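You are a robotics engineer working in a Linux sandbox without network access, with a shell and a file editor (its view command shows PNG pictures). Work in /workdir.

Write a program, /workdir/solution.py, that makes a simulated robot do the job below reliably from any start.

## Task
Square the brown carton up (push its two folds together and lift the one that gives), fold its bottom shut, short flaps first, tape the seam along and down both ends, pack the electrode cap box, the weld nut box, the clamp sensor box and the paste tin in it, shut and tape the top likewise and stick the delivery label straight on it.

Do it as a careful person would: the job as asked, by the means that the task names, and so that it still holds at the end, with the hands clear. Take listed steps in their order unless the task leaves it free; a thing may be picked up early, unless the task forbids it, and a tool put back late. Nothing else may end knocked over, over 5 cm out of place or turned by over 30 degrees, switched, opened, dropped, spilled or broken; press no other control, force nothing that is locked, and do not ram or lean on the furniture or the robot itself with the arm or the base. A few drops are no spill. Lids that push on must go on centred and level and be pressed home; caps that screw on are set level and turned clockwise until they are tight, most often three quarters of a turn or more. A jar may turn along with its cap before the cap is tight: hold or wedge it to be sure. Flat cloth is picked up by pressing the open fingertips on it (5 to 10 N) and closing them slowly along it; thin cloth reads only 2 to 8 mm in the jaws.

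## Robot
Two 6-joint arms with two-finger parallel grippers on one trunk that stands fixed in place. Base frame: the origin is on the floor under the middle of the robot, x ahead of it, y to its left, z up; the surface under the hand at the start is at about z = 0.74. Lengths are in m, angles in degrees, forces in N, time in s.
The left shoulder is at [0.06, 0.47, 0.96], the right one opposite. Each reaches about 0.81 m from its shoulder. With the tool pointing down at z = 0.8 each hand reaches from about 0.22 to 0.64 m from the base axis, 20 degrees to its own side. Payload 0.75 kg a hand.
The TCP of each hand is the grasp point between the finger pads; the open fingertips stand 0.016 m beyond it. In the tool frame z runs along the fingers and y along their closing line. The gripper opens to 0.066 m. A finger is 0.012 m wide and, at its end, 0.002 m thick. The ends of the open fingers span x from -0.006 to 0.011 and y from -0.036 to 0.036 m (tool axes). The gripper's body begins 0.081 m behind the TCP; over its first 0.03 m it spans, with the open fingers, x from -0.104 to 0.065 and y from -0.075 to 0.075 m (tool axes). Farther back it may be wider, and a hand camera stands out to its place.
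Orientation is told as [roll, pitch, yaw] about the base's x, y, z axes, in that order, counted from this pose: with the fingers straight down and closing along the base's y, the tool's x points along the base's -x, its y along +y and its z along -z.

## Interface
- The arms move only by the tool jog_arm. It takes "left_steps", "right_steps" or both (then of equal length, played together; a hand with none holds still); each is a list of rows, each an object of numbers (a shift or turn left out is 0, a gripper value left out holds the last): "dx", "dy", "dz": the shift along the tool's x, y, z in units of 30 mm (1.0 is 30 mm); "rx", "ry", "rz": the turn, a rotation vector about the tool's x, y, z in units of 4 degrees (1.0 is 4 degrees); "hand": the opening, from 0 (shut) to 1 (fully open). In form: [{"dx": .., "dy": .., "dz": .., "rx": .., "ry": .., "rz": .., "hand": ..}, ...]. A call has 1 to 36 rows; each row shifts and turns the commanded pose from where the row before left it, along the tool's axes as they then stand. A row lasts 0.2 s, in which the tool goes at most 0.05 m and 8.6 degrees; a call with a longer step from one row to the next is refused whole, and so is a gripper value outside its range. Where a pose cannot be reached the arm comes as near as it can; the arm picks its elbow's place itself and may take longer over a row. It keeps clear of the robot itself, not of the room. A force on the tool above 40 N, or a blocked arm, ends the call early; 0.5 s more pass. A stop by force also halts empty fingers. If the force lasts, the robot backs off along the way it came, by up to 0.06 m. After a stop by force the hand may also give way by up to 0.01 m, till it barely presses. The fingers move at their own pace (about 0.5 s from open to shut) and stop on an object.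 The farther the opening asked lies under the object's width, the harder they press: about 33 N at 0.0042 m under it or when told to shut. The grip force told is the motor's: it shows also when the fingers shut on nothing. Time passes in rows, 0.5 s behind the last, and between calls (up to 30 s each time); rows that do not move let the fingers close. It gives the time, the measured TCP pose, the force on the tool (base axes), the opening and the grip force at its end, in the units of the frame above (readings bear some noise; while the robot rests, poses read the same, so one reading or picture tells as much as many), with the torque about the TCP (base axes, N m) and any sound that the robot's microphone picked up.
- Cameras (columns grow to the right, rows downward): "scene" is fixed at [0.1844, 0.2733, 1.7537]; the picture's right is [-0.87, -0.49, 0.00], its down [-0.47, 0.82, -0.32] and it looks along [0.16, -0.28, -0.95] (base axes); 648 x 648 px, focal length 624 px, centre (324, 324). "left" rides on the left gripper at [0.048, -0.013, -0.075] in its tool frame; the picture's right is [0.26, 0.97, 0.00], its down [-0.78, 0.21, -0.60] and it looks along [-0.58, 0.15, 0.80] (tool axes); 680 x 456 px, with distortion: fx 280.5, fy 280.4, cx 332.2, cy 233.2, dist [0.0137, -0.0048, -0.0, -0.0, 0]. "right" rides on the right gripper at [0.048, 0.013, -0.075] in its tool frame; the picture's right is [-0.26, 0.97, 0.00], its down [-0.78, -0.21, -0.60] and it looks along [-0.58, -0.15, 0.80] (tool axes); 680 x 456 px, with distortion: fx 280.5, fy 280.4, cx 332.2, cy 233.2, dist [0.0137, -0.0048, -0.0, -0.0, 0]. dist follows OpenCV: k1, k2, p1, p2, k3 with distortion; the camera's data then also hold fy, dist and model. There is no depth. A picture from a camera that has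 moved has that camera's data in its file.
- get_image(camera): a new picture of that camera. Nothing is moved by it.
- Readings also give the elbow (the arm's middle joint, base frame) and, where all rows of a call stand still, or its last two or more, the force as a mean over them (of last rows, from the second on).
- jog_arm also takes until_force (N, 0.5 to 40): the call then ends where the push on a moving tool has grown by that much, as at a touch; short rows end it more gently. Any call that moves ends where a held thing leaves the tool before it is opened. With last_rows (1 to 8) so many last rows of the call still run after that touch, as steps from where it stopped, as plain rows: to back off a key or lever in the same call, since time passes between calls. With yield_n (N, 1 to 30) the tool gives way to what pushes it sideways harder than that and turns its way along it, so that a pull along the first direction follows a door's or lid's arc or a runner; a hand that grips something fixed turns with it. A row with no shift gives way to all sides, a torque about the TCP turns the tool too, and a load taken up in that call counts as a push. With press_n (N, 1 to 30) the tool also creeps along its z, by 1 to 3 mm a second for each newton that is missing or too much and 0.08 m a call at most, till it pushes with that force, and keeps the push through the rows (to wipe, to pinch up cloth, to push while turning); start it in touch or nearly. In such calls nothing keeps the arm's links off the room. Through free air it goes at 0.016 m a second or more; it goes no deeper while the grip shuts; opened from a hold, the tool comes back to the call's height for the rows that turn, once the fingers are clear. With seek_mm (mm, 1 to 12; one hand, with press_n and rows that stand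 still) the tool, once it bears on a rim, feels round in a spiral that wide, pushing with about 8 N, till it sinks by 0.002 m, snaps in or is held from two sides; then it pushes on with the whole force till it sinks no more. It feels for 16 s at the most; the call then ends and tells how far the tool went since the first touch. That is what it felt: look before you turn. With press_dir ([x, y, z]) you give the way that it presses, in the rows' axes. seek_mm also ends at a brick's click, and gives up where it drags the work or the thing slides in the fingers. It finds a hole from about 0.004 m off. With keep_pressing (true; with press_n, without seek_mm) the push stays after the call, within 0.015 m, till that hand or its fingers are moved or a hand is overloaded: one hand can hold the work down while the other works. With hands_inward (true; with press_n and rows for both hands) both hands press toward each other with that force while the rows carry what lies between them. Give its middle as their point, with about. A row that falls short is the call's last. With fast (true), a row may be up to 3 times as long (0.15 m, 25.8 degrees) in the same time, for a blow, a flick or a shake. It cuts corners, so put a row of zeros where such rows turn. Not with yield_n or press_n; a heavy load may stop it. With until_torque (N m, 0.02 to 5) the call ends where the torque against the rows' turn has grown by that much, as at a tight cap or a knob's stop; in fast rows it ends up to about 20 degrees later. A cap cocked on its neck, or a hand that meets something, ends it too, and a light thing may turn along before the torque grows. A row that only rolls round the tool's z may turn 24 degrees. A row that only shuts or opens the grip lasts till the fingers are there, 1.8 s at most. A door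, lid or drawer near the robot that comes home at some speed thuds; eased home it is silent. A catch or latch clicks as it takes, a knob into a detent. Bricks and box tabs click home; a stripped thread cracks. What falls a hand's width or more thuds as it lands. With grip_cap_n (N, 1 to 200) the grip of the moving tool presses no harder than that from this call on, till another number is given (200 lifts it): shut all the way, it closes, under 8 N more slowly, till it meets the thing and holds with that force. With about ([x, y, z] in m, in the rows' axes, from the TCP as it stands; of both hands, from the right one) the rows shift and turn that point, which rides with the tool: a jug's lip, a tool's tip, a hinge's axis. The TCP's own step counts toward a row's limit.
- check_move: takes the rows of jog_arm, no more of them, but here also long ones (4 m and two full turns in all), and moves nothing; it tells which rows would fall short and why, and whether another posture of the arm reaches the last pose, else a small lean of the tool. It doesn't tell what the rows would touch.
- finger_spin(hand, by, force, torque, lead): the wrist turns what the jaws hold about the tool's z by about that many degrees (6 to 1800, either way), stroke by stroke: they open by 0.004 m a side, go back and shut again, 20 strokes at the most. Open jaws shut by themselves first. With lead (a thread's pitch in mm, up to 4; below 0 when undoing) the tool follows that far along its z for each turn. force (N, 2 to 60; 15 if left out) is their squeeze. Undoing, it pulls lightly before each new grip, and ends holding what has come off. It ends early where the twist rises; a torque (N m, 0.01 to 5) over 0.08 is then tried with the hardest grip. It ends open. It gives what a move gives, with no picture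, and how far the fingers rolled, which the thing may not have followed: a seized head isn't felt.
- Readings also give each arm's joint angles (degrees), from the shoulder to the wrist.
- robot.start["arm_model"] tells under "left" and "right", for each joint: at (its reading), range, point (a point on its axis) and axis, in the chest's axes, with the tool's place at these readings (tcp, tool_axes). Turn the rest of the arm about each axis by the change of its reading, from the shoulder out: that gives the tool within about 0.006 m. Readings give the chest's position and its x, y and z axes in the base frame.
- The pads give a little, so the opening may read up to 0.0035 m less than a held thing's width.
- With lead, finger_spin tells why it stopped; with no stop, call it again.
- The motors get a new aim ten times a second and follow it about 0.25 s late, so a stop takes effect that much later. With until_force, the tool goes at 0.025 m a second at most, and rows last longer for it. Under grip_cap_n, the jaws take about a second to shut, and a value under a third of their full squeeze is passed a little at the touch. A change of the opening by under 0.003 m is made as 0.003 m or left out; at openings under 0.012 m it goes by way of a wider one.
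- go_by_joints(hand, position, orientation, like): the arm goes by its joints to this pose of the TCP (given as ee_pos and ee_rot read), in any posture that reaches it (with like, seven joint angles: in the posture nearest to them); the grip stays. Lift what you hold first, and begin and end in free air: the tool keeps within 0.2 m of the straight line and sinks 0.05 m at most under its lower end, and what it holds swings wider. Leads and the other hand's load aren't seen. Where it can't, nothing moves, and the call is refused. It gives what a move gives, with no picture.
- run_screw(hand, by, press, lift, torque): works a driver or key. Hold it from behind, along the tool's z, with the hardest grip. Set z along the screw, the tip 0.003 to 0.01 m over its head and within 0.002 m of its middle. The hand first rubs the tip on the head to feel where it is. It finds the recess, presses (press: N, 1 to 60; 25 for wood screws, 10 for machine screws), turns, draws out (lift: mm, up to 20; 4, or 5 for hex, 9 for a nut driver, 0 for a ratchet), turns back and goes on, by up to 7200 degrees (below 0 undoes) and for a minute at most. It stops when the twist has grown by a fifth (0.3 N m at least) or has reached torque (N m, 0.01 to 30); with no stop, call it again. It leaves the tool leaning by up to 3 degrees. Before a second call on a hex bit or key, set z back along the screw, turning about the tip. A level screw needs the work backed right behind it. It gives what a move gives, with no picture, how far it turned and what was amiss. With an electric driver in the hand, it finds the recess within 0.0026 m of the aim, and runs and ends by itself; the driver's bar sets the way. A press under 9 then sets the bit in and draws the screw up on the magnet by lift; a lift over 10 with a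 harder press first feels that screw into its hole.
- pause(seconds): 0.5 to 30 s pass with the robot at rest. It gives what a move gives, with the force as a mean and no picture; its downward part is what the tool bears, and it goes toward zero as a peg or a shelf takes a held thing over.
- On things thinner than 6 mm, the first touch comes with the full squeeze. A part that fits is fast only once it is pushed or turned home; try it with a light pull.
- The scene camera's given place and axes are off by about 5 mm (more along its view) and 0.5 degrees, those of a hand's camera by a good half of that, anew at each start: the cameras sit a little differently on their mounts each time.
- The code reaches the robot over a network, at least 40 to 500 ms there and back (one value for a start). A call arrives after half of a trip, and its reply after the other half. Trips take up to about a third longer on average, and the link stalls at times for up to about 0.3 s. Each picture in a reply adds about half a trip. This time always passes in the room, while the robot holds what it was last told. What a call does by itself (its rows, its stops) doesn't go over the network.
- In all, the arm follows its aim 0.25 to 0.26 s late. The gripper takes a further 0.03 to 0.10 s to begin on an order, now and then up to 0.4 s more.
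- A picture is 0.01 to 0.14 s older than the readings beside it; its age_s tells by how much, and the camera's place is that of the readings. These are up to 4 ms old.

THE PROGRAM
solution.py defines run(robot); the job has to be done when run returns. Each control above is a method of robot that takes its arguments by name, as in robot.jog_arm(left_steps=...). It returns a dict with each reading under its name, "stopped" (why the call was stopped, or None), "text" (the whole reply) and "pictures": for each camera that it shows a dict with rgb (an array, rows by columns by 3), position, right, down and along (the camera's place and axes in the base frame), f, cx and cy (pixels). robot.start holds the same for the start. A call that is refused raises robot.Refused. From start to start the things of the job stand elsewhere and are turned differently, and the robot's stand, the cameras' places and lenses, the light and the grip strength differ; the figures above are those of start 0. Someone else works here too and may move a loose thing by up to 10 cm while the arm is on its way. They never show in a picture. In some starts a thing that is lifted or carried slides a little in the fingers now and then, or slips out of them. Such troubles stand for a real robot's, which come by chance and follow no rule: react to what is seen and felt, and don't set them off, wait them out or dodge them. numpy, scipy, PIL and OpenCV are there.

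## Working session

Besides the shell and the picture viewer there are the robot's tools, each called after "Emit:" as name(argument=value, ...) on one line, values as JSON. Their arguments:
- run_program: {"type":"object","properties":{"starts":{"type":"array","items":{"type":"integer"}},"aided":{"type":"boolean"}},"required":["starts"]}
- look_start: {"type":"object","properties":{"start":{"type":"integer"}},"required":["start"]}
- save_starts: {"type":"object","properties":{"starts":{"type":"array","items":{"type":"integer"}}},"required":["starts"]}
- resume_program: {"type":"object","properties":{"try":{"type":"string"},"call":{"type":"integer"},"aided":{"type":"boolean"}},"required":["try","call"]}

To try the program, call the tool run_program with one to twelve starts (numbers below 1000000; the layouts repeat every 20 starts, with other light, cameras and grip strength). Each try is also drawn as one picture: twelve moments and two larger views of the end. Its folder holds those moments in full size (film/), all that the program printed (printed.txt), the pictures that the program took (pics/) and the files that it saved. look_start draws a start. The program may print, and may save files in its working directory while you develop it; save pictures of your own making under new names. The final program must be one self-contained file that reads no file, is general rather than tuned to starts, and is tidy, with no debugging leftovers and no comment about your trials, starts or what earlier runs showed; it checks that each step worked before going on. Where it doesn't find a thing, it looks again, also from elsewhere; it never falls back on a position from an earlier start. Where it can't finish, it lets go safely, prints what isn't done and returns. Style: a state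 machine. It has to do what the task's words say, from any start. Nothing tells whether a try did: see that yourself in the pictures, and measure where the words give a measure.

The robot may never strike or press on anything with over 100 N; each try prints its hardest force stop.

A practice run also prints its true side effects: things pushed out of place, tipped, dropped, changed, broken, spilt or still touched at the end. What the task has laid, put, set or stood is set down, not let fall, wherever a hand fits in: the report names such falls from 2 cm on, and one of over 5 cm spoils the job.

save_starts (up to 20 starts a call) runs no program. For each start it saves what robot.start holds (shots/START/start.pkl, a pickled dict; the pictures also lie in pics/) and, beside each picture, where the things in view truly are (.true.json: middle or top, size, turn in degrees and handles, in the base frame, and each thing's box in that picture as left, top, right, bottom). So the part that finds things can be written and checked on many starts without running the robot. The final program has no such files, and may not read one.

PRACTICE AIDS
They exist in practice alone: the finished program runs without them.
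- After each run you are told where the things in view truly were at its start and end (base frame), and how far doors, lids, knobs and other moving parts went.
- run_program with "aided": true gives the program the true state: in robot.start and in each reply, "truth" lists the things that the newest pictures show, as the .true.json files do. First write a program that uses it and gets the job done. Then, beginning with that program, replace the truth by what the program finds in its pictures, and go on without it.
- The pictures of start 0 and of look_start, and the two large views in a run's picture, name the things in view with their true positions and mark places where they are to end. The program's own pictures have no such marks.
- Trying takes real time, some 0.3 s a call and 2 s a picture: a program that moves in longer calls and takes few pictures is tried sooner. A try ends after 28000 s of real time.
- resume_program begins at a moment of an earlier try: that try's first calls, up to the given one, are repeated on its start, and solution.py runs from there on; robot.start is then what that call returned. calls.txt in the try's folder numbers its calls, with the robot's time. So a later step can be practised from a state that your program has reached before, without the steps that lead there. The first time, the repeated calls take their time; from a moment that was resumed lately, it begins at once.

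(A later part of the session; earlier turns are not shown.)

```bash
cd /workdir && ls && ls src dev && wc -l src/* && cat dev/b.sh && cat dev/harness.py
```

```text
__pycache__
dev
old
pics
runs
shots
solution.py
src
start0
v
dev:
b.sh
cal1.py
cal2.py
col.py
core.py
crop.py
design.py
det1.py
det2.py
det3.py
det4.py
det5.py
det6.py
det7.py
dry.py
e1.py
e10.py
e11.py
e12.py
e13.py
e14.py
e15.py
e16.py
e17.py
e18.py
e19.py
e2.py
e20.py
e21.py
e22.py
e23.py
e24.py
e25.py
e26.py
e27.py
e28.py
e29.py
e2b.py
e3.py
e4.py
e5.py
e6.py
e7.py
e8.py
e9.py
ed.py
fit.py
fit2.py
fit3.py
fric.py
harness.py
hooks.py
lay.py
lay0.pkl
lay1.pkl
lay10.pkl
lay11.pkl
lay12.pkl
lay13.pkl
lay14.pkl
lay15.pkl
lay16.pkl
lay17.pkl
lay18.pkl
lay19.pkl
lay2.pkl
lay2.py
lay3.pkl
lay4.pkl
lay5.pkl
lay6.pkl
lay7.pkl
lay8.pkl
lay9.pkl
laydraw.py
lib.py
mk.sh
mk2.sh
mont.py
off.py
ov.py
sfm.py
spot.py
spot2.py
spot3.py
spot4.py
stiff.py
two.sh
vis.py
x1.py
x2.py
x3.py
x4.py
x5.py
x6.py

src:
10_math.py
15_solids.py
16_things.py
20_arms.py
30_views.py
40_fit.py
50_ways.py
60_bench.py
65_hands.py
70_job.py
  131 src/10_math.py
  144 src/15_solids.py
   67 src/16_things.py
  367 src/20_arms.py
  146 src/30_views.py
  203 src/40_fit.py
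  161 src/50_ways.py
  138 src/60_bench.py
  121 src/65_hands.py
  387 src/70_job.py
 1865 total
#!/bin/bash
# b.sh "RESUME" "UNTIL" RECOVER ["python line"] [extra.py] : development build
cd /workdir; { cat src/*.py dev/harness.py; [ -n "$5" ] && cat dev/$5; echo "RESUME=${1:-None}"; echo "UNTIL='$2'.split()"; echo "RECOVER=${3:-0}"; echo "$4"; } > solution.py; python3 -m py_compile solution.py


# ======== development harness
import sys
TRACE={}; OUT=sys.stdout
import pickle, sys, types, traceback, time, glob, os
np.set_printoptions(precision=3, suppress=True, linewidth=200)
def mm(v): return str(np.round(np.asarray(v)*1000).astype(int).tolist()).replace(' ','')
def dg(v): return str(np.round(np.asarray(v)).astype(int).tolist()).replace(' ','')
def pl(p): return '(%d,%d,%.1f)'%(round(p[0]*1000),round(p[1]*1000),p[2])
class Proxy:
    def __init__(s, robot): s.r=robot; s.n=0; s.t=0; s.Refused=robot.Refused; s.start=robot.start; s.truth={}; s.last=None; s.pics=0
    def __getattr__(s, name):
        f=getattr(s.r,name)
        def call(**k):
            s.n+=1
            r=f(**k); s.last=r if 'left_wrist_force' in r else s.last; s.t=r.get('time',s.t)
            if name=='get_image': s.pics+=1
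            for t in r.get('truth') or []: s.truth[t['name']]=t
            if r.get('stopped'): print('   STOP #%d t%d'%(s.n,s.t),r['stopped'],'F',dg(r['left_wrist_force']),dg(r['right_wrist_force']))
            for l in r['text'].split('\n'):
                if 'heard' in l or 'short' in l or 'left the' in l or 'slid' in l: print('   NOTE #%d t%d'%(s.n,s.t),l[:200])
            return r
        return call
def true_carton(T):
    try:
        w=[np.array(T[n]['centre']) for n in ('brown carton','brown carton back wall','brown carton left wall')]
    except KeyError: return '?'
    c=(w[0]+w[1])/2; d=w[2]-c
    s='%s z%d'%(pl([c[0],c[1],heading(d)-90]),c[2]*1000)
    s+=' sp%s'%T['brown carton left wall'].get('now')
    for e in ('bottom','top'):
        a=[T.get('brown carton %s %s flap'%(n,e),{}).get('now') or 0 for n in WALLS]
        if max(np.abs(a))>2: s+=' %s%s'%(e[0],dg(a))
    return s.replace(', ',',')
def hook(J,P):
    b=J.bench
    def wrapf(name,show):
        f=getattr(Bench,name)
        def g(self,*a):
            if name in ('find_carton','find_grip','find_gun') and len(a[0])<5:
                vs=[copy.copy(v) for v in a[0]]
                for v in vs: v.maps={}; v.rgb=cv2.imencode('.png',v.rgb)[1]
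                pickle.dump((vs,self.carton,self.doubts,dict(P.truth),{n:(self.arms[n].pose,self.arms[n].solids()) for n in SIDES},self.gun),open('%s_%d.pkl'%(name[5:],P.n),'wb'))
            r=f(self,*a)
            try: print('   #%d t%d %s %s %s'%(P.n,P.t,name[5:],'ok' if r else 'NO',show(r,*a)))
            except Exception as e: print('   log',name,repr(e))
            return r
        setattr(Bench,name,g)
    def tr(n):
        t=P.truth.get(n)
        return '' if not t else '| %s %s'%(mm(t['centre']),t.get('yaw'))
    def sc(r,*a):
        c=b.carton; return '%s sp%.0f %s'%(pl(c.place),c.spread,dg(c.flaps))+(' | '+true_carton(P.truth) if P.truth else '')
    wrapf('find_carton',sc); wrapf('find_flat_carton',sc)
    wrapf('find_item',lambda r,it,v:'%s %s %s'%(it.name[:5],pl(place_of(it.pose)),tr(it.name)))
    wrapf('find_gun',lambda r,v:'%s %s'%(pl(place_of(b.gun)),str(P.truth.get('red tape gun',{}).get('handles',''))[:150]))
    wrapf('find_label',lambda r,v:'%s %s'%(pl(place_of(b.label)),tr('delivery label')))
    wrapf('find_grip',lambda r,v,g:'%s %s'%(mm((g.inverse()@r).p),rotvec((g.inverse()@r).R).round(1)))
    en=Hands.enter
    def enter(self,*ways):
        print('   #%d enter'%P.n,*['%s %.1f %s'%(w.side[0],w.merit,short(w.choice)) for w in ways]); en(self,*ways)
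    Hands.enter=enter
def trace(J,P,every=1,cams=('scene',)):
    fo=Arms.follow
    def follow(self,**tr):
        n=len(next(iter(tr.values())))
        for i in range(0,n,every):
            fo(self,**{s:k[i:i+every] for s,k in tr.items()}); snap(J,*cams)
            print('     #%d k%d'%(P.n,min(i+every,n)-1),*['%s%s e%s F%s w%.1f'%(s[0],mm(self[s].pose.p),mm(self[s].pose.p-self[s].goal.p),dg(P.last[s+'_wrist_force']),self[s].width*1000) for s in tr],true_carton(P.truth))
    Arms.follow=follow
    return lambda: setattr(Arms,'follow',fo)
def short(c):
    if isinstance(c,Pose): return 'P'+mm(c.p)+dg(to_euler(c.R))
    if isinstance(c,(tuple,list)): return '('+','.join(map(short,c))+')'
    return '%.3g'%c if isinstance(c,(float,int,np.number)) else str(c)
def register():
    m=types.ModuleType('sol'); m.__dict__.update(globals()); sys.modules['sol']=m
    for v in list(globals().values()):
        if isinstance(v,type) and v.__module__==Pose.__module__ and v is not Pose: v.__module__='sol'
    Pose.__module__='sol'
def save(J,P,state):
    J.robot=J.arms.robot=J.bench.robot=None
    pickle.dump((J,P.n,state),open('state_%d.pkl'%P.n,'wb'))
    J.robot=J.arms.robot=J.bench.robot=P
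def snap(J,*cams):
    for c in cams or ('scene',): J.bench.robot.get_image(camera=c)
def run(robot):
    sys.stdout=open('log.txt','w',buffering=1)
    register(); P=Proxy(robot); state='survey'
    if RESUME:
        J,P.n,state=pickle.load(open('/workdir/runs/%s/state_%d.pkl'%RESUME[:2],'rb'))
        J.robot=J.arms.robot=J.bench.robot=P; J.arms.note(robot.start)
        for s in SIDES: J.arms[s].__dict__.setdefault('adrift',False)
        if len(RESUME)>2: state=RESUME[2]
    else: J=Job(P)
    hook(J,P); step=Job.step; t0=time.process_time()
    def stepped(self,state):
        print('#%d t%d cpu%d pic%d == %s'%(P.n,P.t,time.process_time()-t0,P.pics,state)); save(self,P,state)
        if state in UNTIL and (not RESUME or P.n>RESUME[1]): raise SystemExit
        undo=trace(self,P,*TRACE[state]) if state in TRACE else lambda:0
        try:
            r=step(self,state); undo(); return r
        except (Failed,robot.Refused) as e:
            print('   FAILED #%d'%P.n,e,[f.name for f in traceback.extract_tb(e.__traceback__)][2:])
            if not RECOVER: snap(self,'scene','left','right'); print(true_carton(P.truth)); raise SystemExit
            raise
    Job.step=stepped
    try: J.run(state)
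    except SystemExit: pass
    except Exception: traceback.print_exc(file=sys.stdout)
    print('end #%d t%d cpu%d'%(P.n,P.t,time.process_time()-t0)); sys.stdout=OUT
```

```bash
cd /workdir && cat src/10_math.py src/15_solids.py src/16_things.py
```

```text
import copy
import re
from collections import Counter
from itertools import islice

import cv2
import numpy as np
from scipy import sparse
from scipy.sparse.csgraph import connected_components
from scipy.sparse.linalg import spsolve

X, Y, Z = np.eye(3)
TABLE = 0.74
SIDES = {"left": -1.0, "right": 1.0}


class Failed(Exception):
    """A step did not work."""


class Stopped(Failed):
    """The robot ended a move early."""


# ---------------------------------------------------------------- geometry

def vec(*values):
    return np.array(values, float)


def norm(v):
    return float(np.linalg.norm(v))


def unit(v):
    return np.asarray(v, float) / norm(v)


def cosd(angle):
    return np.cos(np.radians(angle))


def sind(angle):
    return np.sin(np.radians(angle))


def wrap(angle, period=360.0):
    return (angle + period / 2) % period - period / 2


def heading(v):
    return float(np.degrees(np.arctan2(v[1], v[0])))


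def turn(rotvec):
    """Rotation matrix of a rotation vector in degrees."""
    return cv2.Rodrigues(np.radians(np.asarray(rotvec, float)))[0]


def rotvec(rotation):
    return np.degrees(cv2.Rodrigues(np.ascontiguousarray(rotation))[0].ravel())


def axes_zx(z, x):
    z = unit(z)
    x = unit(x - z * (x @ z))
    return np.column_stack([x, np.cross(z, x), z])


def axes_zy(z, y):
    z = unit(z)
    y = unit(y - z * (y @ z))
    return np.column_stack([np.cross(y, z), y, z])


class Pose:
    """A place p and axes R. pose @ pose chains two, pose(point) maps points."""

    def __init__(self, p=(0, 0, 0), R=np.eye(3)):
        self.p = np.array(p, float)
        self.R = np.array(R, float)

    def __matmul__(self, other):
        return Pose(self.p + self.R @ other.p, self.R @ other.R)

    def __call__(self, *points):
        points = np.asarray(points[0] if len(points) == 1 else points, float)
        return points @ self.R.T + self.p

    def __add__(self, shift):
        return Pose(self.p + shift, self.R)

    def inverse(self):
        return Pose(-self.R.T @ self.p, self.R.T)

    def toward(self, other, part):
        return Pose(self.p + part * (other.p - self.p), self.R @ turn(part * rotvec(self.R.T @ other.R)))

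    def gap(self, other):
        """Distance and angle to another pose."""
        return norm(other.p - self.p), norm(rotvec(self.R.T @ other.R))


def level(p, yaw):
    return Pose(p, turn(yaw * Z))


def place_of(pose):
    """(x, y, yaw) of a level pose; None of None."""
    return pose and vec(*pose.p[:2], heading(pose.R[:, 0]))


DOWN = np.diag([-1.0, 1.0, -1.0])
FINGERTIP = vec(0, 0, 0.016)
FULL_OPENING = 0.066


def tool_at(point, R, held=FINGERTIP):
    """The tool pose with axes R that puts the tool's point `held` at `point`."""
    return Pose(np.asarray(point, float) - R @ held, R)


def from_euler(angles):
    roll, pitch, yaw = angles
    return turn(yaw * Z) @ turn(pitch * Y) @ turn(roll * X) @ DOWN


def to_euler(R):
    M = R @ DOWN
    return np.degrees([np.arctan2(M[2, 1], M[2, 2]), -np.arcsin(np.clip(M[2, 0], -1, 1)),
                       np.arctan2(M[1, 0], M[0, 0])])


# ---------------------------------------------------------------- solids

class Solid:
    """A block with its middle and axes at `pose`."""

    def __init__(self, pose, size):
        self.pose = pose
        self.size = np.array(size, float)

    def moved(self, pose):
        return Solid(pose @ self.pose, self.size)

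    def corners(self):
        return self.pose(np.array([(x, y, z) for x in (-0.5, 0.5) for y in (-0.5, 0.5) for z in (-0.5, 0.5)]) * self.size)

    def skin(self, spacing):
        """Points spread over its faces."""
        ticks = [np.linspace(-0.5, 0.5, int(np.ceil(length / spacing)) + 1) for length in self.size]
        grid = np.stack(np.meshgrid(*ticks), -1).reshape(-1, 3)
        return self.pose(grid[np.abs(grid).max(1) > 0.499] * self.size)


def span(xs, ys, zs):
    low, high = np.sort([xs, ys, zs]).T
    return Solid(Pose((low + high) / 2), high - low)


def drum(middle, radius, height):
    """Points round both ends of an upright cylinder."""
    return np.array([(radius * cosd(a), radius * sind(a), z * height) for a in range(0, 360, 15) for z in (-0.5, 0.5)]) + middle


class Crowd:
    """Solids gathered for quick tests of distance."""

    def __init__(self, solids):
        self.middles = np.array([s.pose.p for s in solids]).reshape(-1, 3)
        self.axes = np.array([s.pose.R for s in solids]).reshape(-1, 3, 3)
        self.halves = np.array([s.size / 2 for s in solids]).reshape(-1, 1, 3)

    def distance(self, points, horizon=0.06):
        """The least distance from the points to a solid: below zero inside one, and `horizon` at the most."""
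        middle = points.mean(0)
        radius = np.linalg.norm(points - middle, axis=1).max()
        near = self.distances(middle[None], slice(None))[:, 0] < radius + horizon
        return min(horizon, float(self.distances(points, near).min())) if near.any() else horizon

    def distances(self, points, chosen):
        over = np.abs((points - self.middles[chosen, None]) @ self.axes[chosen]) - self.halves[chosen]
        return np.linalg.norm(np.maximum(over, 0), axis=2) + np.minimum(over.max(2), 0)


WRIST_PARTS = [span((-0.026, 0.026), (-0.075, 0.075), (-0.112, -0.081)),
               span((0.026, 0.066), (-0.03, 0.03), (-0.112, -0.078)),
               span((-0.107, -0.026), (-0.022, 0.022), (-0.13, -0.081)),
               span((-0.045, 0.035), (-0.036, 0.036), (-0.22, -0.112))]
WRIST_SKIN = np.vstack([part.skin(0.02) for part in WRIST_PARTS])
FINGER_SKIN = np.array([(x * (1 + 22 * back), y * (0.003 + 0.38 * back), 0.016 - back)
                        for back in np.linspace(0, 0.09, 8) for x in (-0.006, 0.009) for y in (0, 1)])
FOREARM_PART = span((-0.032, 0.032), (-0.036, 0.036), (-0.33, 0))
FOREARM_SKIN = FOREARM_PART.skin(0.04)
FURNITURE = [span((-0.5, 1.2), (-1.2, 1.2), (0.5, TABLE)), span((-0.5, 0.165), (-0.7, 0.7), (0.5, 0.835))]


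def hand_skin(width):
    finger = FINGER_SKIN + Y * width / 2
    return np.vstack([WRIST_SKIN, finger, finger * (1, -1, 1)])


def hand_solids(width):
    return WRIST_PARTS + [span((-0.012, 0.016), (-width / 2 - 0.014, width / 2 + 0.014), (-0.025, 0.016)),
                          span((-0.018, 0.026), (-width / 2 - 0.034, width / 2 + 0.034), (-0.081, -0.025))]


# ---------------------------------------------------------------- the carton's shape

LENGTH, WIDTH, HEIGHT, CARD = 0.24, 0.17, 0.101, 0.004
FLAT = 2.5
WALLS = ("front", "right", "back", "left")
HINGE = {"front": 0.0505, "back": 0.0505, "left": 0.047, "right": 0.047}
FLAP = {"front": 0.087, "back": 0.087, "left": 0.086, "right": 0.086}
HALF_LENGTH, HALF_WIDTH, HALF_HEIGHT = LENGTH / 2 + CARD, WIDTH / 2 + CARD, HEIGHT / 2 + CARD / 2


class Carton:
    """The carton on the table. In its own axes x runs across it, y along it and z through its two ends.

    `place` is (x, y, yaw) of its middle. Lying, its +z end faces the robot. `spread` is the angle between
    the front and the left wall: 0 when flat, 90 when square. `flaps` holds the angles of the flaps at the
    +z end, 0 when open and 90 when shut; `sealed` tells whether the other end is shut.
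    """

    def __init__(self, place, lying=False, spread=90.0, sealed=False, flaps=(0, 0, 0, 0)):
        self.place, self.lying, self.spread, self.sealed = np.array(place, float), lying, spread, sealed
        self.flaps = np.array(flaps, float)
        rise = CARD + WIDTH / 2 * sind(spread) if lying else HALF_HEIGHT if sealed else HINGE["front"] + FLAP["front"]
        self.middle = level((*place[:2], TABLE + rise), place[2])
        self.pose = self.middle @ Pose(R=turn(-90 * lying * Y))

    def changed(self, **changes):
        return Carton(**{name: changes.get(name, getattr(self, name)) for name in ("place", "lying", "spread", "sealed", "flaps")})

    def fold(self, name):
        """A fold between two walls, named by the wall that follows it."""
        across = WIDTH / 2 * vec(sind(self.spread), -cosd(self.spread), 0)
        x, y = {"front": (-1, 1), "right": (-1, -1), "back": (1, -1), "left": (1, 1)}[name]
        return x * across + y * LENGTH / 2 * Y

    def wall(self, name):
        """The middle of a wall; x points out of the carton."""
        start, end = self.fold(name), self.fold(WALLS[(WALLS.index(name) + 1) % 4])
        R = axes_zy(Z, end - start)
        return self.pose @ Pose((start + end) / 2 + R[:, 0] * CARD / 2, R)

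    def underside(self):
        """The level pose of the wall on which it lies."""
        return Pose((*self.wall("front").p[:2], TABLE), self.middle.R)

    def opened(self, underside, spread):
        """The carton as it would lie on that underside."""
        return self.changed(place=(*underside(0, -WIDTH / 2 * cosd(spread), 0)[:2], place_of(underside)[2]), spread=spread)

    def flap(self, end, name, angle=None):
        """The middle of a flap's crease; x points out of its outer face and z toward its free edge."""
        if angle is None:
            angle = self.flaps[WALLS.index(name)] if end > 0 else 90 * self.sealed
        return self.wall(name) @ Pose(R=np.diag([1.0, end, end])) @ Pose(HINGE[name] * Z, turn(-angle * Y))

    def short_flaps_in(self):
        return min(self.flaps[1], self.flaps[3]) > 68

    def solids(self):
        panels = []
        for name in WALLS:
            long = name in ("front", "back")
            panels.append(Solid(self.wall(name), (CARD, LENGTH if long else WIDTH, HEIGHT)))
            panels += [Solid(self.flap(end, name) @ Pose(FLAP[name] / 2 * Z), (CARD, LENGTH if long else WIDTH - 0.006, FLAP[name]))
                       for end in (1, -1)]
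        return panels

    def pieces(self):
        return [panel.corners() for panel in self.solids()]


# ---------------------------------------------------------------- the other things' shapes

class Item:
    """A thing to pack. `pose` is that of its middle, with x along its length; None once it is packed."""

    def __init__(self, name, colour, size, slot):
        self.name, self.colour, self.size, self.slot = name, colour, vec(*size), vec(*slot)
        self.round = size[0] == size[1]
        self.pose = None

    def resting(self, place):
        return level((*place[:2], TABLE + self.size[2] / 2), place[2])

    def solid(self, pose=None):
        return Solid(pose or self.pose, self.size)

    def grips(self, tilts):
        """Poses of the tool, in the item's axes, that take it across its width."""
        point = (max(self.size[2] - 0.01, 0.024) - self.size[2] / 2) * Z
        return [Pose(point, turn(spin * Z) @ turn(pitch * Y) @ turn(roll * X) @ DOWN)
                for pitch, roll in tilts for spin in range(0, 360, 30 if self.round else 180)]

    def label(self, place):
        """The white label on its top."""
        top = self.resting(place) + Z * self.size[2] / 2
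        return [drum(top.p, 0.0265, 0)[::2] if self.round else Solid(top, self.size * (0.9, 0.735, 0)).corners()]


def packing_list():
    """The items, each with its corner of the carton as signs of x and y."""
    return [Item("electrode cap box", "orange", (0.088, 0.04, 0.028), (1, -1)),
            Item("weld nut box", "green", (0.07, 0.048, 0.038), (1, 1)),
            Item("clamp sensor box", "blue", (0.095, 0.045, 0.034), (-1, 1)),
            Item("paste tin", "yellow", (0.056, 0.056, 0.037), (-1, -1))]


# The tape gun's axes: x from the middle of its handle to its head, z up as it lies on its side.
GUN_PARTS = [span((-0.06, 0.08), (-0.014, 0.014), (-0.018, 0.018)), span((0.17, 0.246), (-0.045, 0.0), (-0.028, 0.028)),
             *(Solid(level((0.127, 0.026, 0), angle), (0.1, 0.041, 0.052)) for angle in (0, 45, 90, 135))]
GUN_MASS, GUN_CENTRE = 0.4, vec(0.113, 0.01, 0)
ROLLER, ROLLER_RADIUS = vec(0.233, -0.0314, 0), 0.012
GUN_GRIP = Pose((0.036, 0, -0.010), turn(180 * Z) @ DOWN)


def gun_resting(place):
    return level((*place[:2], TABLE + 0.029), place[2])


def gun_pieces(pose, whole_roll=False):
    """Its red handle, and its roll of tape or only the red hub of that."""
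    roll = drum((0.127, 0.0265, 0), 0.0533, 0.048) if whole_roll else drum((0.127, 0.0265, 0.027), 0.0363, 0)[::2]
    return [pose(span((-0.059, 0.065), (-0.0098, 0.0098), (-0.015, 0.015)).corners()), pose(roll)]


# The label's axes: x along it, from the end that hangs over the feeder's edge.
LABEL_SIZE, FEEDER_HEIGHT = vec(0.114, 0.076, 0), 0.075
FEEDER = span((-0.035, 0.087), (-0.061, 0.061), (-FEEDER_HEIGHT, 0))


def label_resting(place):
    return level((*place[:2], TABLE + FEEDER_HEIGHT), place[2])


LEAFLET_WIDTH, LEAFLET_HEIGHT, LEAFLET_LEAN = 0.42, 0.306, 30.0
BACK_WALL = span((0.76, 0.9), (-1, 1), (TABLE, 1.6))
```

```bash
cd /workdir && cat src/20_arms.py src/30_views.py
```

```text
# ---------------------------------------------------------------- arms

UPPER_ARM, FOREARM, HAND = vec(0.06, 0, 0.3), 0.3, 0.2
JOINT_RANGE = np.array([[-165, 165], [-98, 67], [17, 173], [-168, 168], [-98, 112], [-168, 168]], float)
FRICTION = vec(0.11, 0.12, 0.36, 0.22, 0.22, 0.16)
FRICTION_PER_NM = vec(0, 0.08, 0, 0, 0, 0)
SAG_PER_NM = vec(0, 0.18, 0.06, 0.7, 0.3, 0.8)
GIVE_PER_NM = vec(0.85, 0.22, 0.25, 1.0, 0.8, 1.0)


def shoulder(side):
    return vec(0.06, -0.47 * SIDES[side], 0.96)


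def chain(side, q):
    """Tool pose, and a point on each joint's axis with that axis."""
    s = SIDES[side]
    base = turn(s * q[0] * Z)
    upper = base @ turn(q[1] * Y)
    fore = base @ turn((q[1] + q[2]) * Y)
    elbow = shoulder(side) + upper @ UPPER_ARM
    wrist = elbow + FOREARM * fore[:, 2]
    rolled = fore @ turn(s * q[3] * Z)
    R = rolled @ turn(q[4] * Y) @ turn(s * q[5] * Z)
    points = np.array([shoulder(side), shoulder(side), elbow, wrist, wrist, wrist])
    axes = np.array([s * Z, base[:, 1], base[:, 1], s * fore[:, 2], rolled[:, 1], s * R[:, 2]])
    return Pose(wrist + HAND * R[:, 2], R), points, axes


def forward(side, q):
    return chain(side, q)[0]


def postures(side, pose):
    """The joint angles that give a tool pose, whatever their ranges: with the wrist bent down, and bent up."""
    s = SIDES[side]
    w = pose.p - HAND * pose.R[:, 2] - shoulder(side)
    a, b = norm(UPPER_ARM), FOREARM
    cosine = (w @ w - a * a - b * b) / (2 * a * b)
    if abs(cosine) > 1:
        return []
    bend, crank = np.degrees(np.arccos(cosine)), heading(UPPER_ARM[[2, 0]])
    lean = heading((w[2], np.hypot(w[0], w[1]))) - heading((a + b * cosine, b * sind(bend))) - crank
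    M = (turn(heading(w) * Z) @ turn((lean + bend + crank) * Y)).T @ pose.R
    pitch = np.degrees(np.arccos(np.clip(M[2, 2], -1, 1)))
    roll, spin = heading(M[:2, 2]), heading((-M[2, 0], M[2, 1]))
    return [vec(s * heading(w), lean, bend + crank, s * wrap(roll + flip), sign * pitch, s * wrap(spin + flip))
            for flip, sign in ((0, 1), (180, -1))]


def inverse(side, pose, near=None):
    """Joint angles for a tool pose (nearest to `near`, else with the wrist bent down), or None."""
    q = min(postures(side, pose), key=lambda q: -q[4] if near is None else np.abs(q - near).sum(), default=None)
    return q if q is not None and np.all(q >= JOINT_RANGE[:, 0]) and np.all(q <= JOINT_RANGE[:, 1]) else None


class Load:
    """A thing in a hand: the tool's pose in its axes, its width there, and its solids, centre of mass and working point."""

    def __init__(self, thing, grip, width, solids, mass=0.0, centre=(0, 0, 0), point=None):
        self.thing, self.grip, self.width, self.mass = thing, grip, width, mass
        held = grip.inverse()
        self.solids, self.centre = [solid.moved(held) for solid in solids], held(centre)
        self.point = FINGERTIP if point is None else held(point)
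        self.skin = np.vstack([np.zeros((0, 3))] + [solid.skin(0.02) for solid in self.solids])


NOTHING = Load(None, Pose(), 0, [])


def weight_torques(side, q, load):
    """The torque of the arm's and its load's weight about each joint."""
    tool, points, axes = chain(side, q)
    masses = [(2, 0.8, (points[1] + points[2]) / 2), (3, 0.9, (points[2] + points[3]) / 2),
              (6, 0.75, tool(-0.015, 0, -0.105)), (6, load.mass, tool(load.centre))]
    torques = np.zeros(6)
    for joints, mass, centre in masses:
        arm = centre - points[:joints]
        torques[:joints] += 9.81 * mass * (axes[:joints, 1] * arm[:, 0] - axes[:joints, 0] * arm[:, 1])
    return torques


def push_torques(side, q, force, point):
    """The joint torques with which the tool's `point` pushes with `force`."""
    tool, points, axes = chain(side, q)
    return np.cross(axes, tool(point) - points) @ force


def comfort(q):
    """At least 1 where the joints are well inside their ranges and the arm is not stretched out."""
    return min((q - JOINT_RANGE[:, 0]).min(), (JOINT_RANGE[:, 1] - q).min(), q[2] - 42, abs(q[4]) - 2) / 12


class Key:
    """A moment on a hand's way: the tool's pose, its opening (None holds it) and the force that it pushes with.

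    `pace` is how far the tool may go in one row on its way there.
    """

    def __init__(self, pose, opening=None, push=(0, 0, 0), pace=0.015):
        self.pose, self.opening, self.push, self.pace = pose, opening, np.array(push, float), pace

    def rows_to(self, key, point):
        distance, angle = (self.pose @ Pose(point)).gap(key.pose @ Pose(point))
        shutting = 0 if None in (self.opening, key.opening) else abs(key.opening - self.opening)
        return int(np.ceil(max(distance / key.pace, angle / 5, norm(key.push - self.push) / 4, shutting / 0.008, 1) - 1e-6))

    def toward(self, key, part, point):
        pose = (self.pose @ Pose(point)).toward(key.pose @ Pose(point), part) @ Pose(-point)
        opening = key.opening if None in (self.opening, key.opening) else self.opening + part * (key.opening - self.opening)
        return Key(pose, opening, self.push + part * (key.push - self.push))


def filled_in(keys):
    """The keys, with more of them between those that lie far apart."""
    full = keys[:1]
    for a, b in zip(keys, keys[1:]):
        distance, angle = a.pose.gap(b.pose)
        count = int(max(distance / 0.035, angle / 16)) + 1
        full += [a.toward(b, i / count, FINGERTIP) for i in range(1, count + 1)]
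    return full


class Arm:
    """One arm. Its poses are true ones: the joints' zero errors, sag and friction are allowed for."""

    def __init__(self, side):
        self.side = side
        self.zero, self.shift = np.zeros(6), np.zeros(3)
        self.load = NOTHING

    def recalibrate(self, zero, shift):
        self.q = self.q + zero - self.zero
        self.zero, self.shift = zero, shift

    def read(self, reply):
        self.angles = np.delete(np.array(reply[self.side + "_joint angles"], float), 2)
        self.width, self.force = float(reply[self.side + "_width"]), vec(*reply[self.side + "_wrist_force"])

    def at(self, q):
        return forward(self.side, q) + self.shift

    def reach(self, pose, near=None):
        return inverse(self.side, pose + -self.shift, near)

    @property
    def pose(self):
        return self.at(self.angles + self.zero)

    @property
    def goal(self):
        return self.at(self.q)

    def take_measured(self):
        """The robot has set its command so that the arm stays where it is; that command is only roughly known."""
        self.lead, self.push, self.opening, self.adrift = np.zeros(6), np.zeros(3), None, True
        self.q = self.angles + self.zero
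        self.sent = forward(self.side, self.angles - 0.65 * SAG_PER_NM * weight_torques(self.side, self.q, NOTHING))

    def command_for(self, q):
        """Step the goal to q; gives the joint angles to ask for so that the arm gets there."""
        self.lead = np.clip(self.lead + (q - self.q) / 0.2, -1, 1)
        self.q = q
        torques = weight_torques(self.side, q, self.load)
        friction = FRICTION + FRICTION_PER_NM * np.abs(torques)
        give = GIVE_PER_NM * push_torques(self.side, q, self.push, self.load.point)
        return q - self.zero - SAG_PER_NM * torques + self.lead * friction + give

    def row_to(self, pose, opening):
        """The row of jog_arm that takes the command on to this pose."""
        step, self.sent = self.sent.inverse() @ pose, pose
        row = dict(zip(("dx", "dy", "dz", "rx", "ry", "rz"), np.r_[step.p / 0.03, rotvec(step.R) / 4].tolist()))
        if opening is not None:
            self.opening, row["hand"] = opening, float(np.clip(opening / FULL_OPENING, 0, 1))
        return row

    def frames(self, q):
        tool, points, axes = chain(self.side, q)
        return tool + self.shift, Pose(points[3] + self.shift, axes_zy(points[3] - points[2], axes[4]))

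    def solids(self, q=None, width=None):
        tool, forearm = self.frames(self.q if q is None else q)
        parts = hand_solids(self.width if width is None else width) + self.load.solids
        return [part.moved(tool) for part in parts] + [FOREARM_PART.moved(forearm)]

    def clearance(self, q, crowd, width):
        """How far the arm is from the crowd; without a width, the fingers and what they hold do not count."""
        tool, forearm = self.frames(q)
        hand = WRIST_SKIN if width is None else np.vstack([hand_skin(width), self.load.skin])
        return min(crowd.distance(tool(hand)), crowd.distance(forearm(FOREARM_SKIN)))

    def line(self, start, keys):
        """Joint angles for a row of keys, or None where the arm cannot follow them."""
        path = [start]
        for key in keys:
            path.append(self.reach(key.pose, path[-1]))
            if path[-1] is None or np.abs(path[-1] - path[-2]).max() > 100:
                return None
        return path[1:]

    def rehearse(self, keys, clear, touched, bar=-np.inf):
        """How well the arm would get through the keys (1 at best, below 0 if not at all), and its joint path.

        It is to keep off the crowd `clear`; only its fingers may touch the crowd `touched`.
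        Ways that do no better than `bar` are not followed up.
        """
        best = (-np.inf, None)
        if not all(postures(self.side, key.pose + -self.shift) for key in keys):
            return best
        keys = filled_in(keys)
        for first in postures(self.side, keys[0].pose + -self.shift):
            path = self.line(first, keys)
            if path:
                merit, width = min(1, *map(comfort, path)) - 0.1 * (first[4] < 0), self.width
                for q, key in zip(path, keys):
                    width = width if key.opening is None else key.opening
                    if merit > max(bar, best[0]):
                        merit = min(merit, self.clearance(q, clear, width) / 0.02, self.clearance(q, touched, None) / 0.015)
                best = max(best, (merit, path), key=lambda found: found[0])
        return best


def other(side):
    return "left" if side == "right" else "right"


def joint_steps(side, start, end, step, swing):
    """Even steps of the joints, in each of which the tool goes and turns no more than so much."""
    samples = [forward(side, q) for q in np.linspace(start, end, 7)]
    count = max(6 * max(d / step, a / swing) for d, a in (a.gap(b) for a, b in zip(samples, samples[1:])))
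    count = max(count, np.abs(end - start).max() / (1.6 * swing), 1)
    return list(np.linspace(start, end, int(np.ceil(count)) + 1)[1:])


def find_route(arm, end, crowd, width, margin):
    """Joint angles, from where the arm is to `end`, between which it moves clear of the crowd."""
    side, start = arm.side, arm.q
    ends = [(forward(side, q)(FINGERTIP), arm.clearance(q, crowd, width)) for q in (start, end)]

    def free(a, b):
        steps = joint_steps(side, a, b, 0.015, 5.0)
        for q in steps[::-4] + steps:
            tip = forward(side, q)(FINGERTIP)
            needed = min(margin, *(gap - 0.003 + 0.1 * norm(tip - at) for at, gap in ends))
            if arm.clearance(q, crowd, width) < needed:
                return False
        return True

    if free(start, end):
        return [start, end]
    chance = np.random.default_rng(0)

    def aside(q):
        for _ in range(20):
            pose = forward(side, q)
            shift = chance.uniform(0, 0.12) * Z - chance.uniform(0, 0.08) * pose.R[:, 2] + chance.normal(0, 0.03, 3)
            found = inverse(side, pose + shift, q)
            if found is not None:
                return found
        return q - chance.uniform(3, 15) * np.eye(6)[1]

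    def cost(route):
        return sum(norm((b - a) * (1, 1, 1, 0.4, 0.4, 0.25)) for a, b in zip(route, route[1:]))

    for stops in (1, 2, 3):
        routes = [[start] + [aside(start + (end - start) * part) for part in parts] + [end]
                  for parts in np.sort(np.clip(chance.uniform(-0.4, 1.4, (40 * stops, stops)), 0, 1))]
        for route in sorted(routes, key=cost):
            if all(free(a, b) for a, b in zip(route, route[1:])):
                return route
    raise Failed(f"the {side} arm finds no free way")


class Arms:
    """Both arms, moved together through jog_arm."""

    def __init__(self, robot):
        self.robot = robot
        self.left, self.right = Arm("left"), Arm("right")
        self.note(robot.start)
        self.left.take_measured()
        self.right.take_measured()

    def __getitem__(self, side):
        return getattr(self, side)

    def note(self, reply):
        self.left.read(reply)
        self.right.read(reply)

    def anchor(self, side):
        """Give a free arm its goal as an absolute pose, so that later steps count from a known place."""
        arm = self[side]
        q = arm.command_for(arm.q)
        arm.sent, arm.adrift = forward(side, q), False
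        self.note(self.robot.go_by_joints(hand=side, position=arm.sent.p.tolist(),
                                          orientation=to_euler(arm.sent.R).tolist(),
                                          like=np.insert(q, 2, 0).tolist()))

    def jog(self, **arguments):
        reply = self.robot.jog_arm(**arguments)
        self.note(reply)
        if reply["stopped"]:
            self.left.take_measured()
            self.right.take_measured()
            raise Stopped(reply["stopped"])

    def play(self, paths):
        """Run equally long paths of joint angles, each with an opening and a push."""
        standing = {side: (self[side].q, self[side].opening, self[side].push) for side in SIDES}
        rows, owners = {side: [] for side in paths}, []
        for index, moments in enumerate(zip(*paths.values())):
            targets, count = {}, 1
            for side, (q, _, push) in zip(paths, moments):
                arm = self[side]
                arm.push, swing = push, np.abs(q - arm.q).max()
                targets[side] = forward(side, arm.command_for(q))
                distance, angle = arm.sent.gap(targets[side])
                count = max(count, distance / 0.048, angle / 8.3, swing / 12.5)
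            for left in range(int(np.ceil(count)), 0, -1):
                owners.append(index)
                for side, (_, opening, _) in zip(paths, moments):
                    rows[side].append(self[side].row_to(self[side].sent.toward(targets[side], 1 / left), opening))
        for first in range(0, len(owners), 36):
            try:
                self.jog(**{side + "_steps": rows[side][first:first + 36] for side in paths})
            except Stopped as stop:
                brushed = re.search(r"row (\d+) \((left|right) hand\): the held thing left", str(stop))
                if not brushed or self[brushed[2]].load is not NOTHING:
                    raise
                index = owners[min(first + int(brushed[1]), len(owners)) - 1]
                return self.play({side: paths.get(side, [standing[side]] * (owners[-1] + 1))[index:] for side in SIDES})

    def follow(self, **tracks):
        """Move one hand or both, in step, straight from key to key."""
        between = {side: [] for side in tracks}
        at = {side: Key(self[side].goal, self[side].opening, self[side].push) for side in tracks}
        for keys in zip(*tracks.values()):
            count = max(at[side].rows_to(key, self[side].load.point) for side, key in zip(tracks, keys))
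            for side, key in zip(tracks, keys):
                between[side] += [at[side].toward(key, i / count, self[side].load.point) for i in range(1, count + 1)]
                at[side] = key
        paths = {side: self[side].line(self[side].q, keys) for side, keys in between.items()}
        if None in paths.values():
            raise Failed("an arm cannot follow its path")
        self.play({side: [(q, key.opening, key.push) for q, key in zip(paths[side], between[side])] for side in tracks})

    def travel(self, side, end, things, opening=None, margin=0.025):
        """A free move to joint angles, round the things and the other arm."""
        arm = self[side]
        crowd = Crowd(things + FURNITURE + self[other(side)].solids())
        if arm.clearance(end, crowd, arm.width if opening is None else opening) < 0:
            raise Failed(f"there is no room where the {side} hand is to go")
        narrow = arm.width if opening is None else min(arm.width, opening)
        stops = find_route(arm, end, crowd, narrow, margin)
        path = [arm.q] * int((arm.width - narrow) / 0.025)
        path += [q for a, b in zip(stops, stops[1:]) for q in joint_steps(side, a, b, 0.04, 7.5)]
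        narrowing = opening if narrow == opening else None
        self.play({side: [(q, narrowing, np.zeros(3)) for q in path] + [(end, opening, np.zeros(3))] * 2 * (narrowing != opening)})
        if arm.adrift:
            self.anchor(side)

    def grip(self, side, opening, **options):
        self[side].opening = opening
        self.jog(**{side + "_steps": [{"hand": float(np.clip(opening / FULL_OPENING, 0, 1))}]}, **options)


# ---------------------------------------------------------------- cameras and their calibration

CAMERAS = ("left", "right", "scene")
CAMERA_ON_TOOL = {side: Pose((0.048, s * 0.013, -0.075), axes_zx((-0.58, -s * 0.15, 0.80), vec(-s * 0.26, 0.97, 0)))
                  for side, s in SIDES.items()}
ARM_SPREAD = [1.0, 0.6, 0.6, 3.0, 2.0, 3.0] + [0.003] * 3
MOUNT_SPREAD = {camera: [0.007] * 3 + [0.6] * 3 if camera == "scene" else [0.003] * 3 + [0.3] * 3 for camera in CAMERAS}
WOBBLE = [0.0005] * 3 + [0.06] * 3


class View:
    """A picture freed of distortion. Its pose has x to the right, y downward and z along the line of sight."""

    def __init__(self, camera, picture, angles=None):
        self.camera, self.angles = camera, angles
        self.focal = vec(picture["f"], picture.get("fy", picture["f"]))
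        self.centre = vec(picture["cx"], picture["cy"]) - 0.5
        self.rgb = np.ascontiguousarray(picture["rgb"])
        if "dist" in picture:
            lens = np.column_stack([np.diag([*self.focal, 0])[:, :2], [*self.centre, 1]])
            self.rgb = cv2.undistort(self.rgb, lens, np.array(picture["dist"], float))
        self.size = np.array(self.rgb.shape[1::-1])
        self.told = self.pose = Pose(picture["position"], axes_zx(picture["along"], np.array(picture["right"])))
        self.table, self.maps = None, {}

    def correct(self, errors):
        """Allow for six joint zeros, the shift of the shoulder, and the shift and turn of the camera on its mount."""
        self.pose = self.told @ Pose(errors[9:12], turn(errors[12:]))
        if self.angles is not None:
            read, true = forward(self.camera, self.angles), forward(self.camera, self.angles + errors[:6])
            self.pose = true @ read.inverse() @ self.pose + errors[6:9]

    def depths(self, points):
        return (points - self.pose.p) @ self.pose.R[:, 2]

    def pixels(self, points):
        local = (points - self.pose.p) @ self.pose.R
        return self.centre + self.focal * local[..., :2] / np.maximum(local[..., 2:], 0.01)

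    def rays(self, pixels):
        flat = (np.asarray(pixels, float) - self.centre) / self.focal
        rays = np.concatenate([flat, np.ones_like(flat[..., :1])], -1) @ self.pose.R.T
        return rays / np.linalg.norm(rays, axis=-1, keepdims=True)

    def on_level(self, pixels, z):
        """Where the pixels' rays meet the level plane at height z."""
        rays = self.rays(pixels)
        return self.pose.p + rays * (z - self.pose.p[2]) / np.minimum(rays[..., 2:], -1e-3)

    def shows(self, pixels, border=4):
        return np.all((pixels > border) & (pixels < self.size - 1 - border), axis=-1)


def features(view):
    grey = cv2.cvtColor(view.rgb, cv2.COLOR_RGB2GRAY)
    lit = cv2.GaussianBlur(grey, (0, 0), 6) > 0.4 * np.percentile(grey, 85)
    mask = cv2.erode(lit.astype(np.uint8), np.ones((5, 5)))
    spots, looks = cv2.SIFT_create(2500, contrastThreshold=0.02).detectAndCompute(grey, mask)
    if looks is None:
        return np.zeros((0, 2)), np.zeros((0, 128), np.float32)
    return np.array([spot.pt for spot in spots]) - 0.25, np.sqrt(looks / looks.sum(1, keepdims=True))


def meeting_point(origins, rays):
    """The point nearest to some rays, and how widely they fan out."""
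    across = np.eye(3) - rays[:, :, None] * rays[:, None, :]
    total = across.sum(0)
    return np.linalg.solve(total + 1e-9 * np.eye(3), np.einsum("nij,nj->i", across, origins)), np.linalg.eigvalsh(total)[0]


def landmarks(views):
    """Spots seen in several views: their places, and rows of (view, landmark, column, row) for each sighting."""
    found = [features(view) for view in views]
    links = []
    first = np.cumsum([0] + [len(pixels) for pixels, _ in found])
    for i, j in zip(*np.triu_indices(len(views), 1)):
        if min(len(found[i][0]), len(found[j][0])) < 12:
            continue
        pairs = np.array([(a.queryIdx, a.trainIdx) for a, b in cv2.BFMatcher().knnMatch(found[i][1], found[j][1], k=2)
                          if a.distance < 0.75 * b.distance])
        if len(pairs) >= 12:
            flat = [(found[k][0][pairs[:, n]] - views[k].centre) / views[k].focal for n, k in enumerate((i, j))]
            agree = cv2.findEssentialMat(*flat, np.eye(3), cv2.RANSAC, 0.999, 1 / 280)[1]
            if agree is not None and agree.sum() >= 12:
                links += list(pairs[agree.ravel() > 0] + first[[i, j]])
    links = np.array(links, int).reshape(-1, 2)
    groups = connected_components(sparse.coo_matrix((np.ones(len(links)), links.T), shape=(first[-1],) * 2))[1]
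    owners = np.repeat(np.arange(len(views)), np.diff(first))
    pixels = np.vstack([pixels for pixels, _ in found])
    places, sightings = [], []
    for group in np.flatnonzero(np.bincount(groups) >= 2):
        members = np.flatnonzero(groups == group)
        seen = [(views[owners[m]], pixels[m]) for m in members]
        place, fan = meeting_point(np.array([v.pose.p for v, _ in seen]), np.array([v.rays(px) for v, px in seen]))
        if (len(set(owners[members])) == len(members) and fan > 0.02 and norm(place - (0.5, 0, 0.85)) < 0.7
                and all(norm(v.pixels(place) - px) < 0.15 * v.focal[0] for v, px in seen)):
            sightings += [(owners[m], len(places), *pixels[m]) for m in members]
            places.append(place)
    return np.array(places).reshape(-1, 3), np.array(sightings).reshape(-1, 4)


def adjust(views, places, sightings, pinned=()):
    """Fit the arms' errors and the cameras' mounts so that all views agree on the landmarks.

    The heights of the `pinned` landmarks are known. Sets the views' poses; gives a row of errors for each
    of CAMERAS, the landmarks' places and, for each view, how many of its sightings agree.
    """
    seer, mark = sightings[:, :2].astype(int).T
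    owner = np.array([CAMERAS.index(view.camera) for view in views])
    focal, centre = np.array([v.focal for v in views])[seer], np.array([v.centre for v in views])[seer]
    loose = np.full(places.shape, 0.3)
    loose[list(pinned), 2] = 0.002
    spread = np.concatenate([*(ARM_SPREAD + MOUNT_SPREAD[camera] for camera in CAMERAS), WOBBLE * len(views), loose.ravel()])
    state = np.zeros(len(spread))
    errors = state[:45].reshape(-1, 15)
    wobble = state[45:-places.size].reshape(-1, 6)
    drift = state[-places.size:].reshape(-1, 3)
    columns = np.hstack([15 * owner[seer, None] + np.arange(15), 45 + 6 * seer[:, None] + np.arange(6),
                         45 + wobble.size + 3 * mark[:, None] + np.arange(3)])
    for tolerance in np.geomspace(20, 0.6, 18):
        effects = np.zeros((len(views), 6, 21))
        for view, own, shaken, effect in zip(views, errors[owner], wobble, effects):
            view.correct(own + np.r_[np.zeros(9), shaken])
            effect[:, 9:] = np.tile(np.kron(np.diag([1, np.pi / 180]), view.pose.R), 2)
            if view.angles is not None:
                _, points, axes = chain(view.camera, view.angles + own[:6])
                effect[:, :6] = np.radians(np.hstack([np.cross(axes, view.pose.p - points), axes]).T)
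                effect[:3, 6:9] = np.eye(3)
        axes = np.array([view.pose.R.T for view in views])[seer]
        offset = (places + drift)[mark] - np.array([view.pose.p for view in views])[seer]
        local = np.einsum("nij,nj->ni", axes, offset)
        depth = np.maximum(local[:, 2:], 0.05)
        miss = centre + focal * local[:, :2] / depth - sightings[:, 2:]
        by_place = (axes[:, :2] - (local[:, :2] / depth)[:, :, None] * axes[:, 2:]) * (focal / depth)[:, :, None]
        by_pose = np.concatenate([-by_place, np.cross(by_place, offset[:, None])], 2)
        weight = 2 / np.sqrt(1 + (miss ** 2).sum(1) / tolerance ** 2)
        slopes = np.concatenate([by_pose @ effects[seer], by_place], 2) * weight[:, None, None]
        system = sparse.csr_matrix((slopes.ravel(), np.repeat(columns, 2, 0).ravel(), np.arange(0, slopes.size + 1, 24)),
                                   shape=(miss.size, len(state)))
        state -= spsolve((system.T @ system + sparse.diags(spread ** -2)).tocsc(),
                         system.T @ (miss * weight[:, None]).ravel() + state / spread ** 2)
    agreeing = np.linalg.norm(miss, axis=1) < 1
    sure = np.bincount(mark, agreeing) >= np.maximum(np.bincount(mark) - 1, 3)
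    return errors, np.where(sure[:, None], places + drift, np.nan), np.bincount(seer, agreeing)
```

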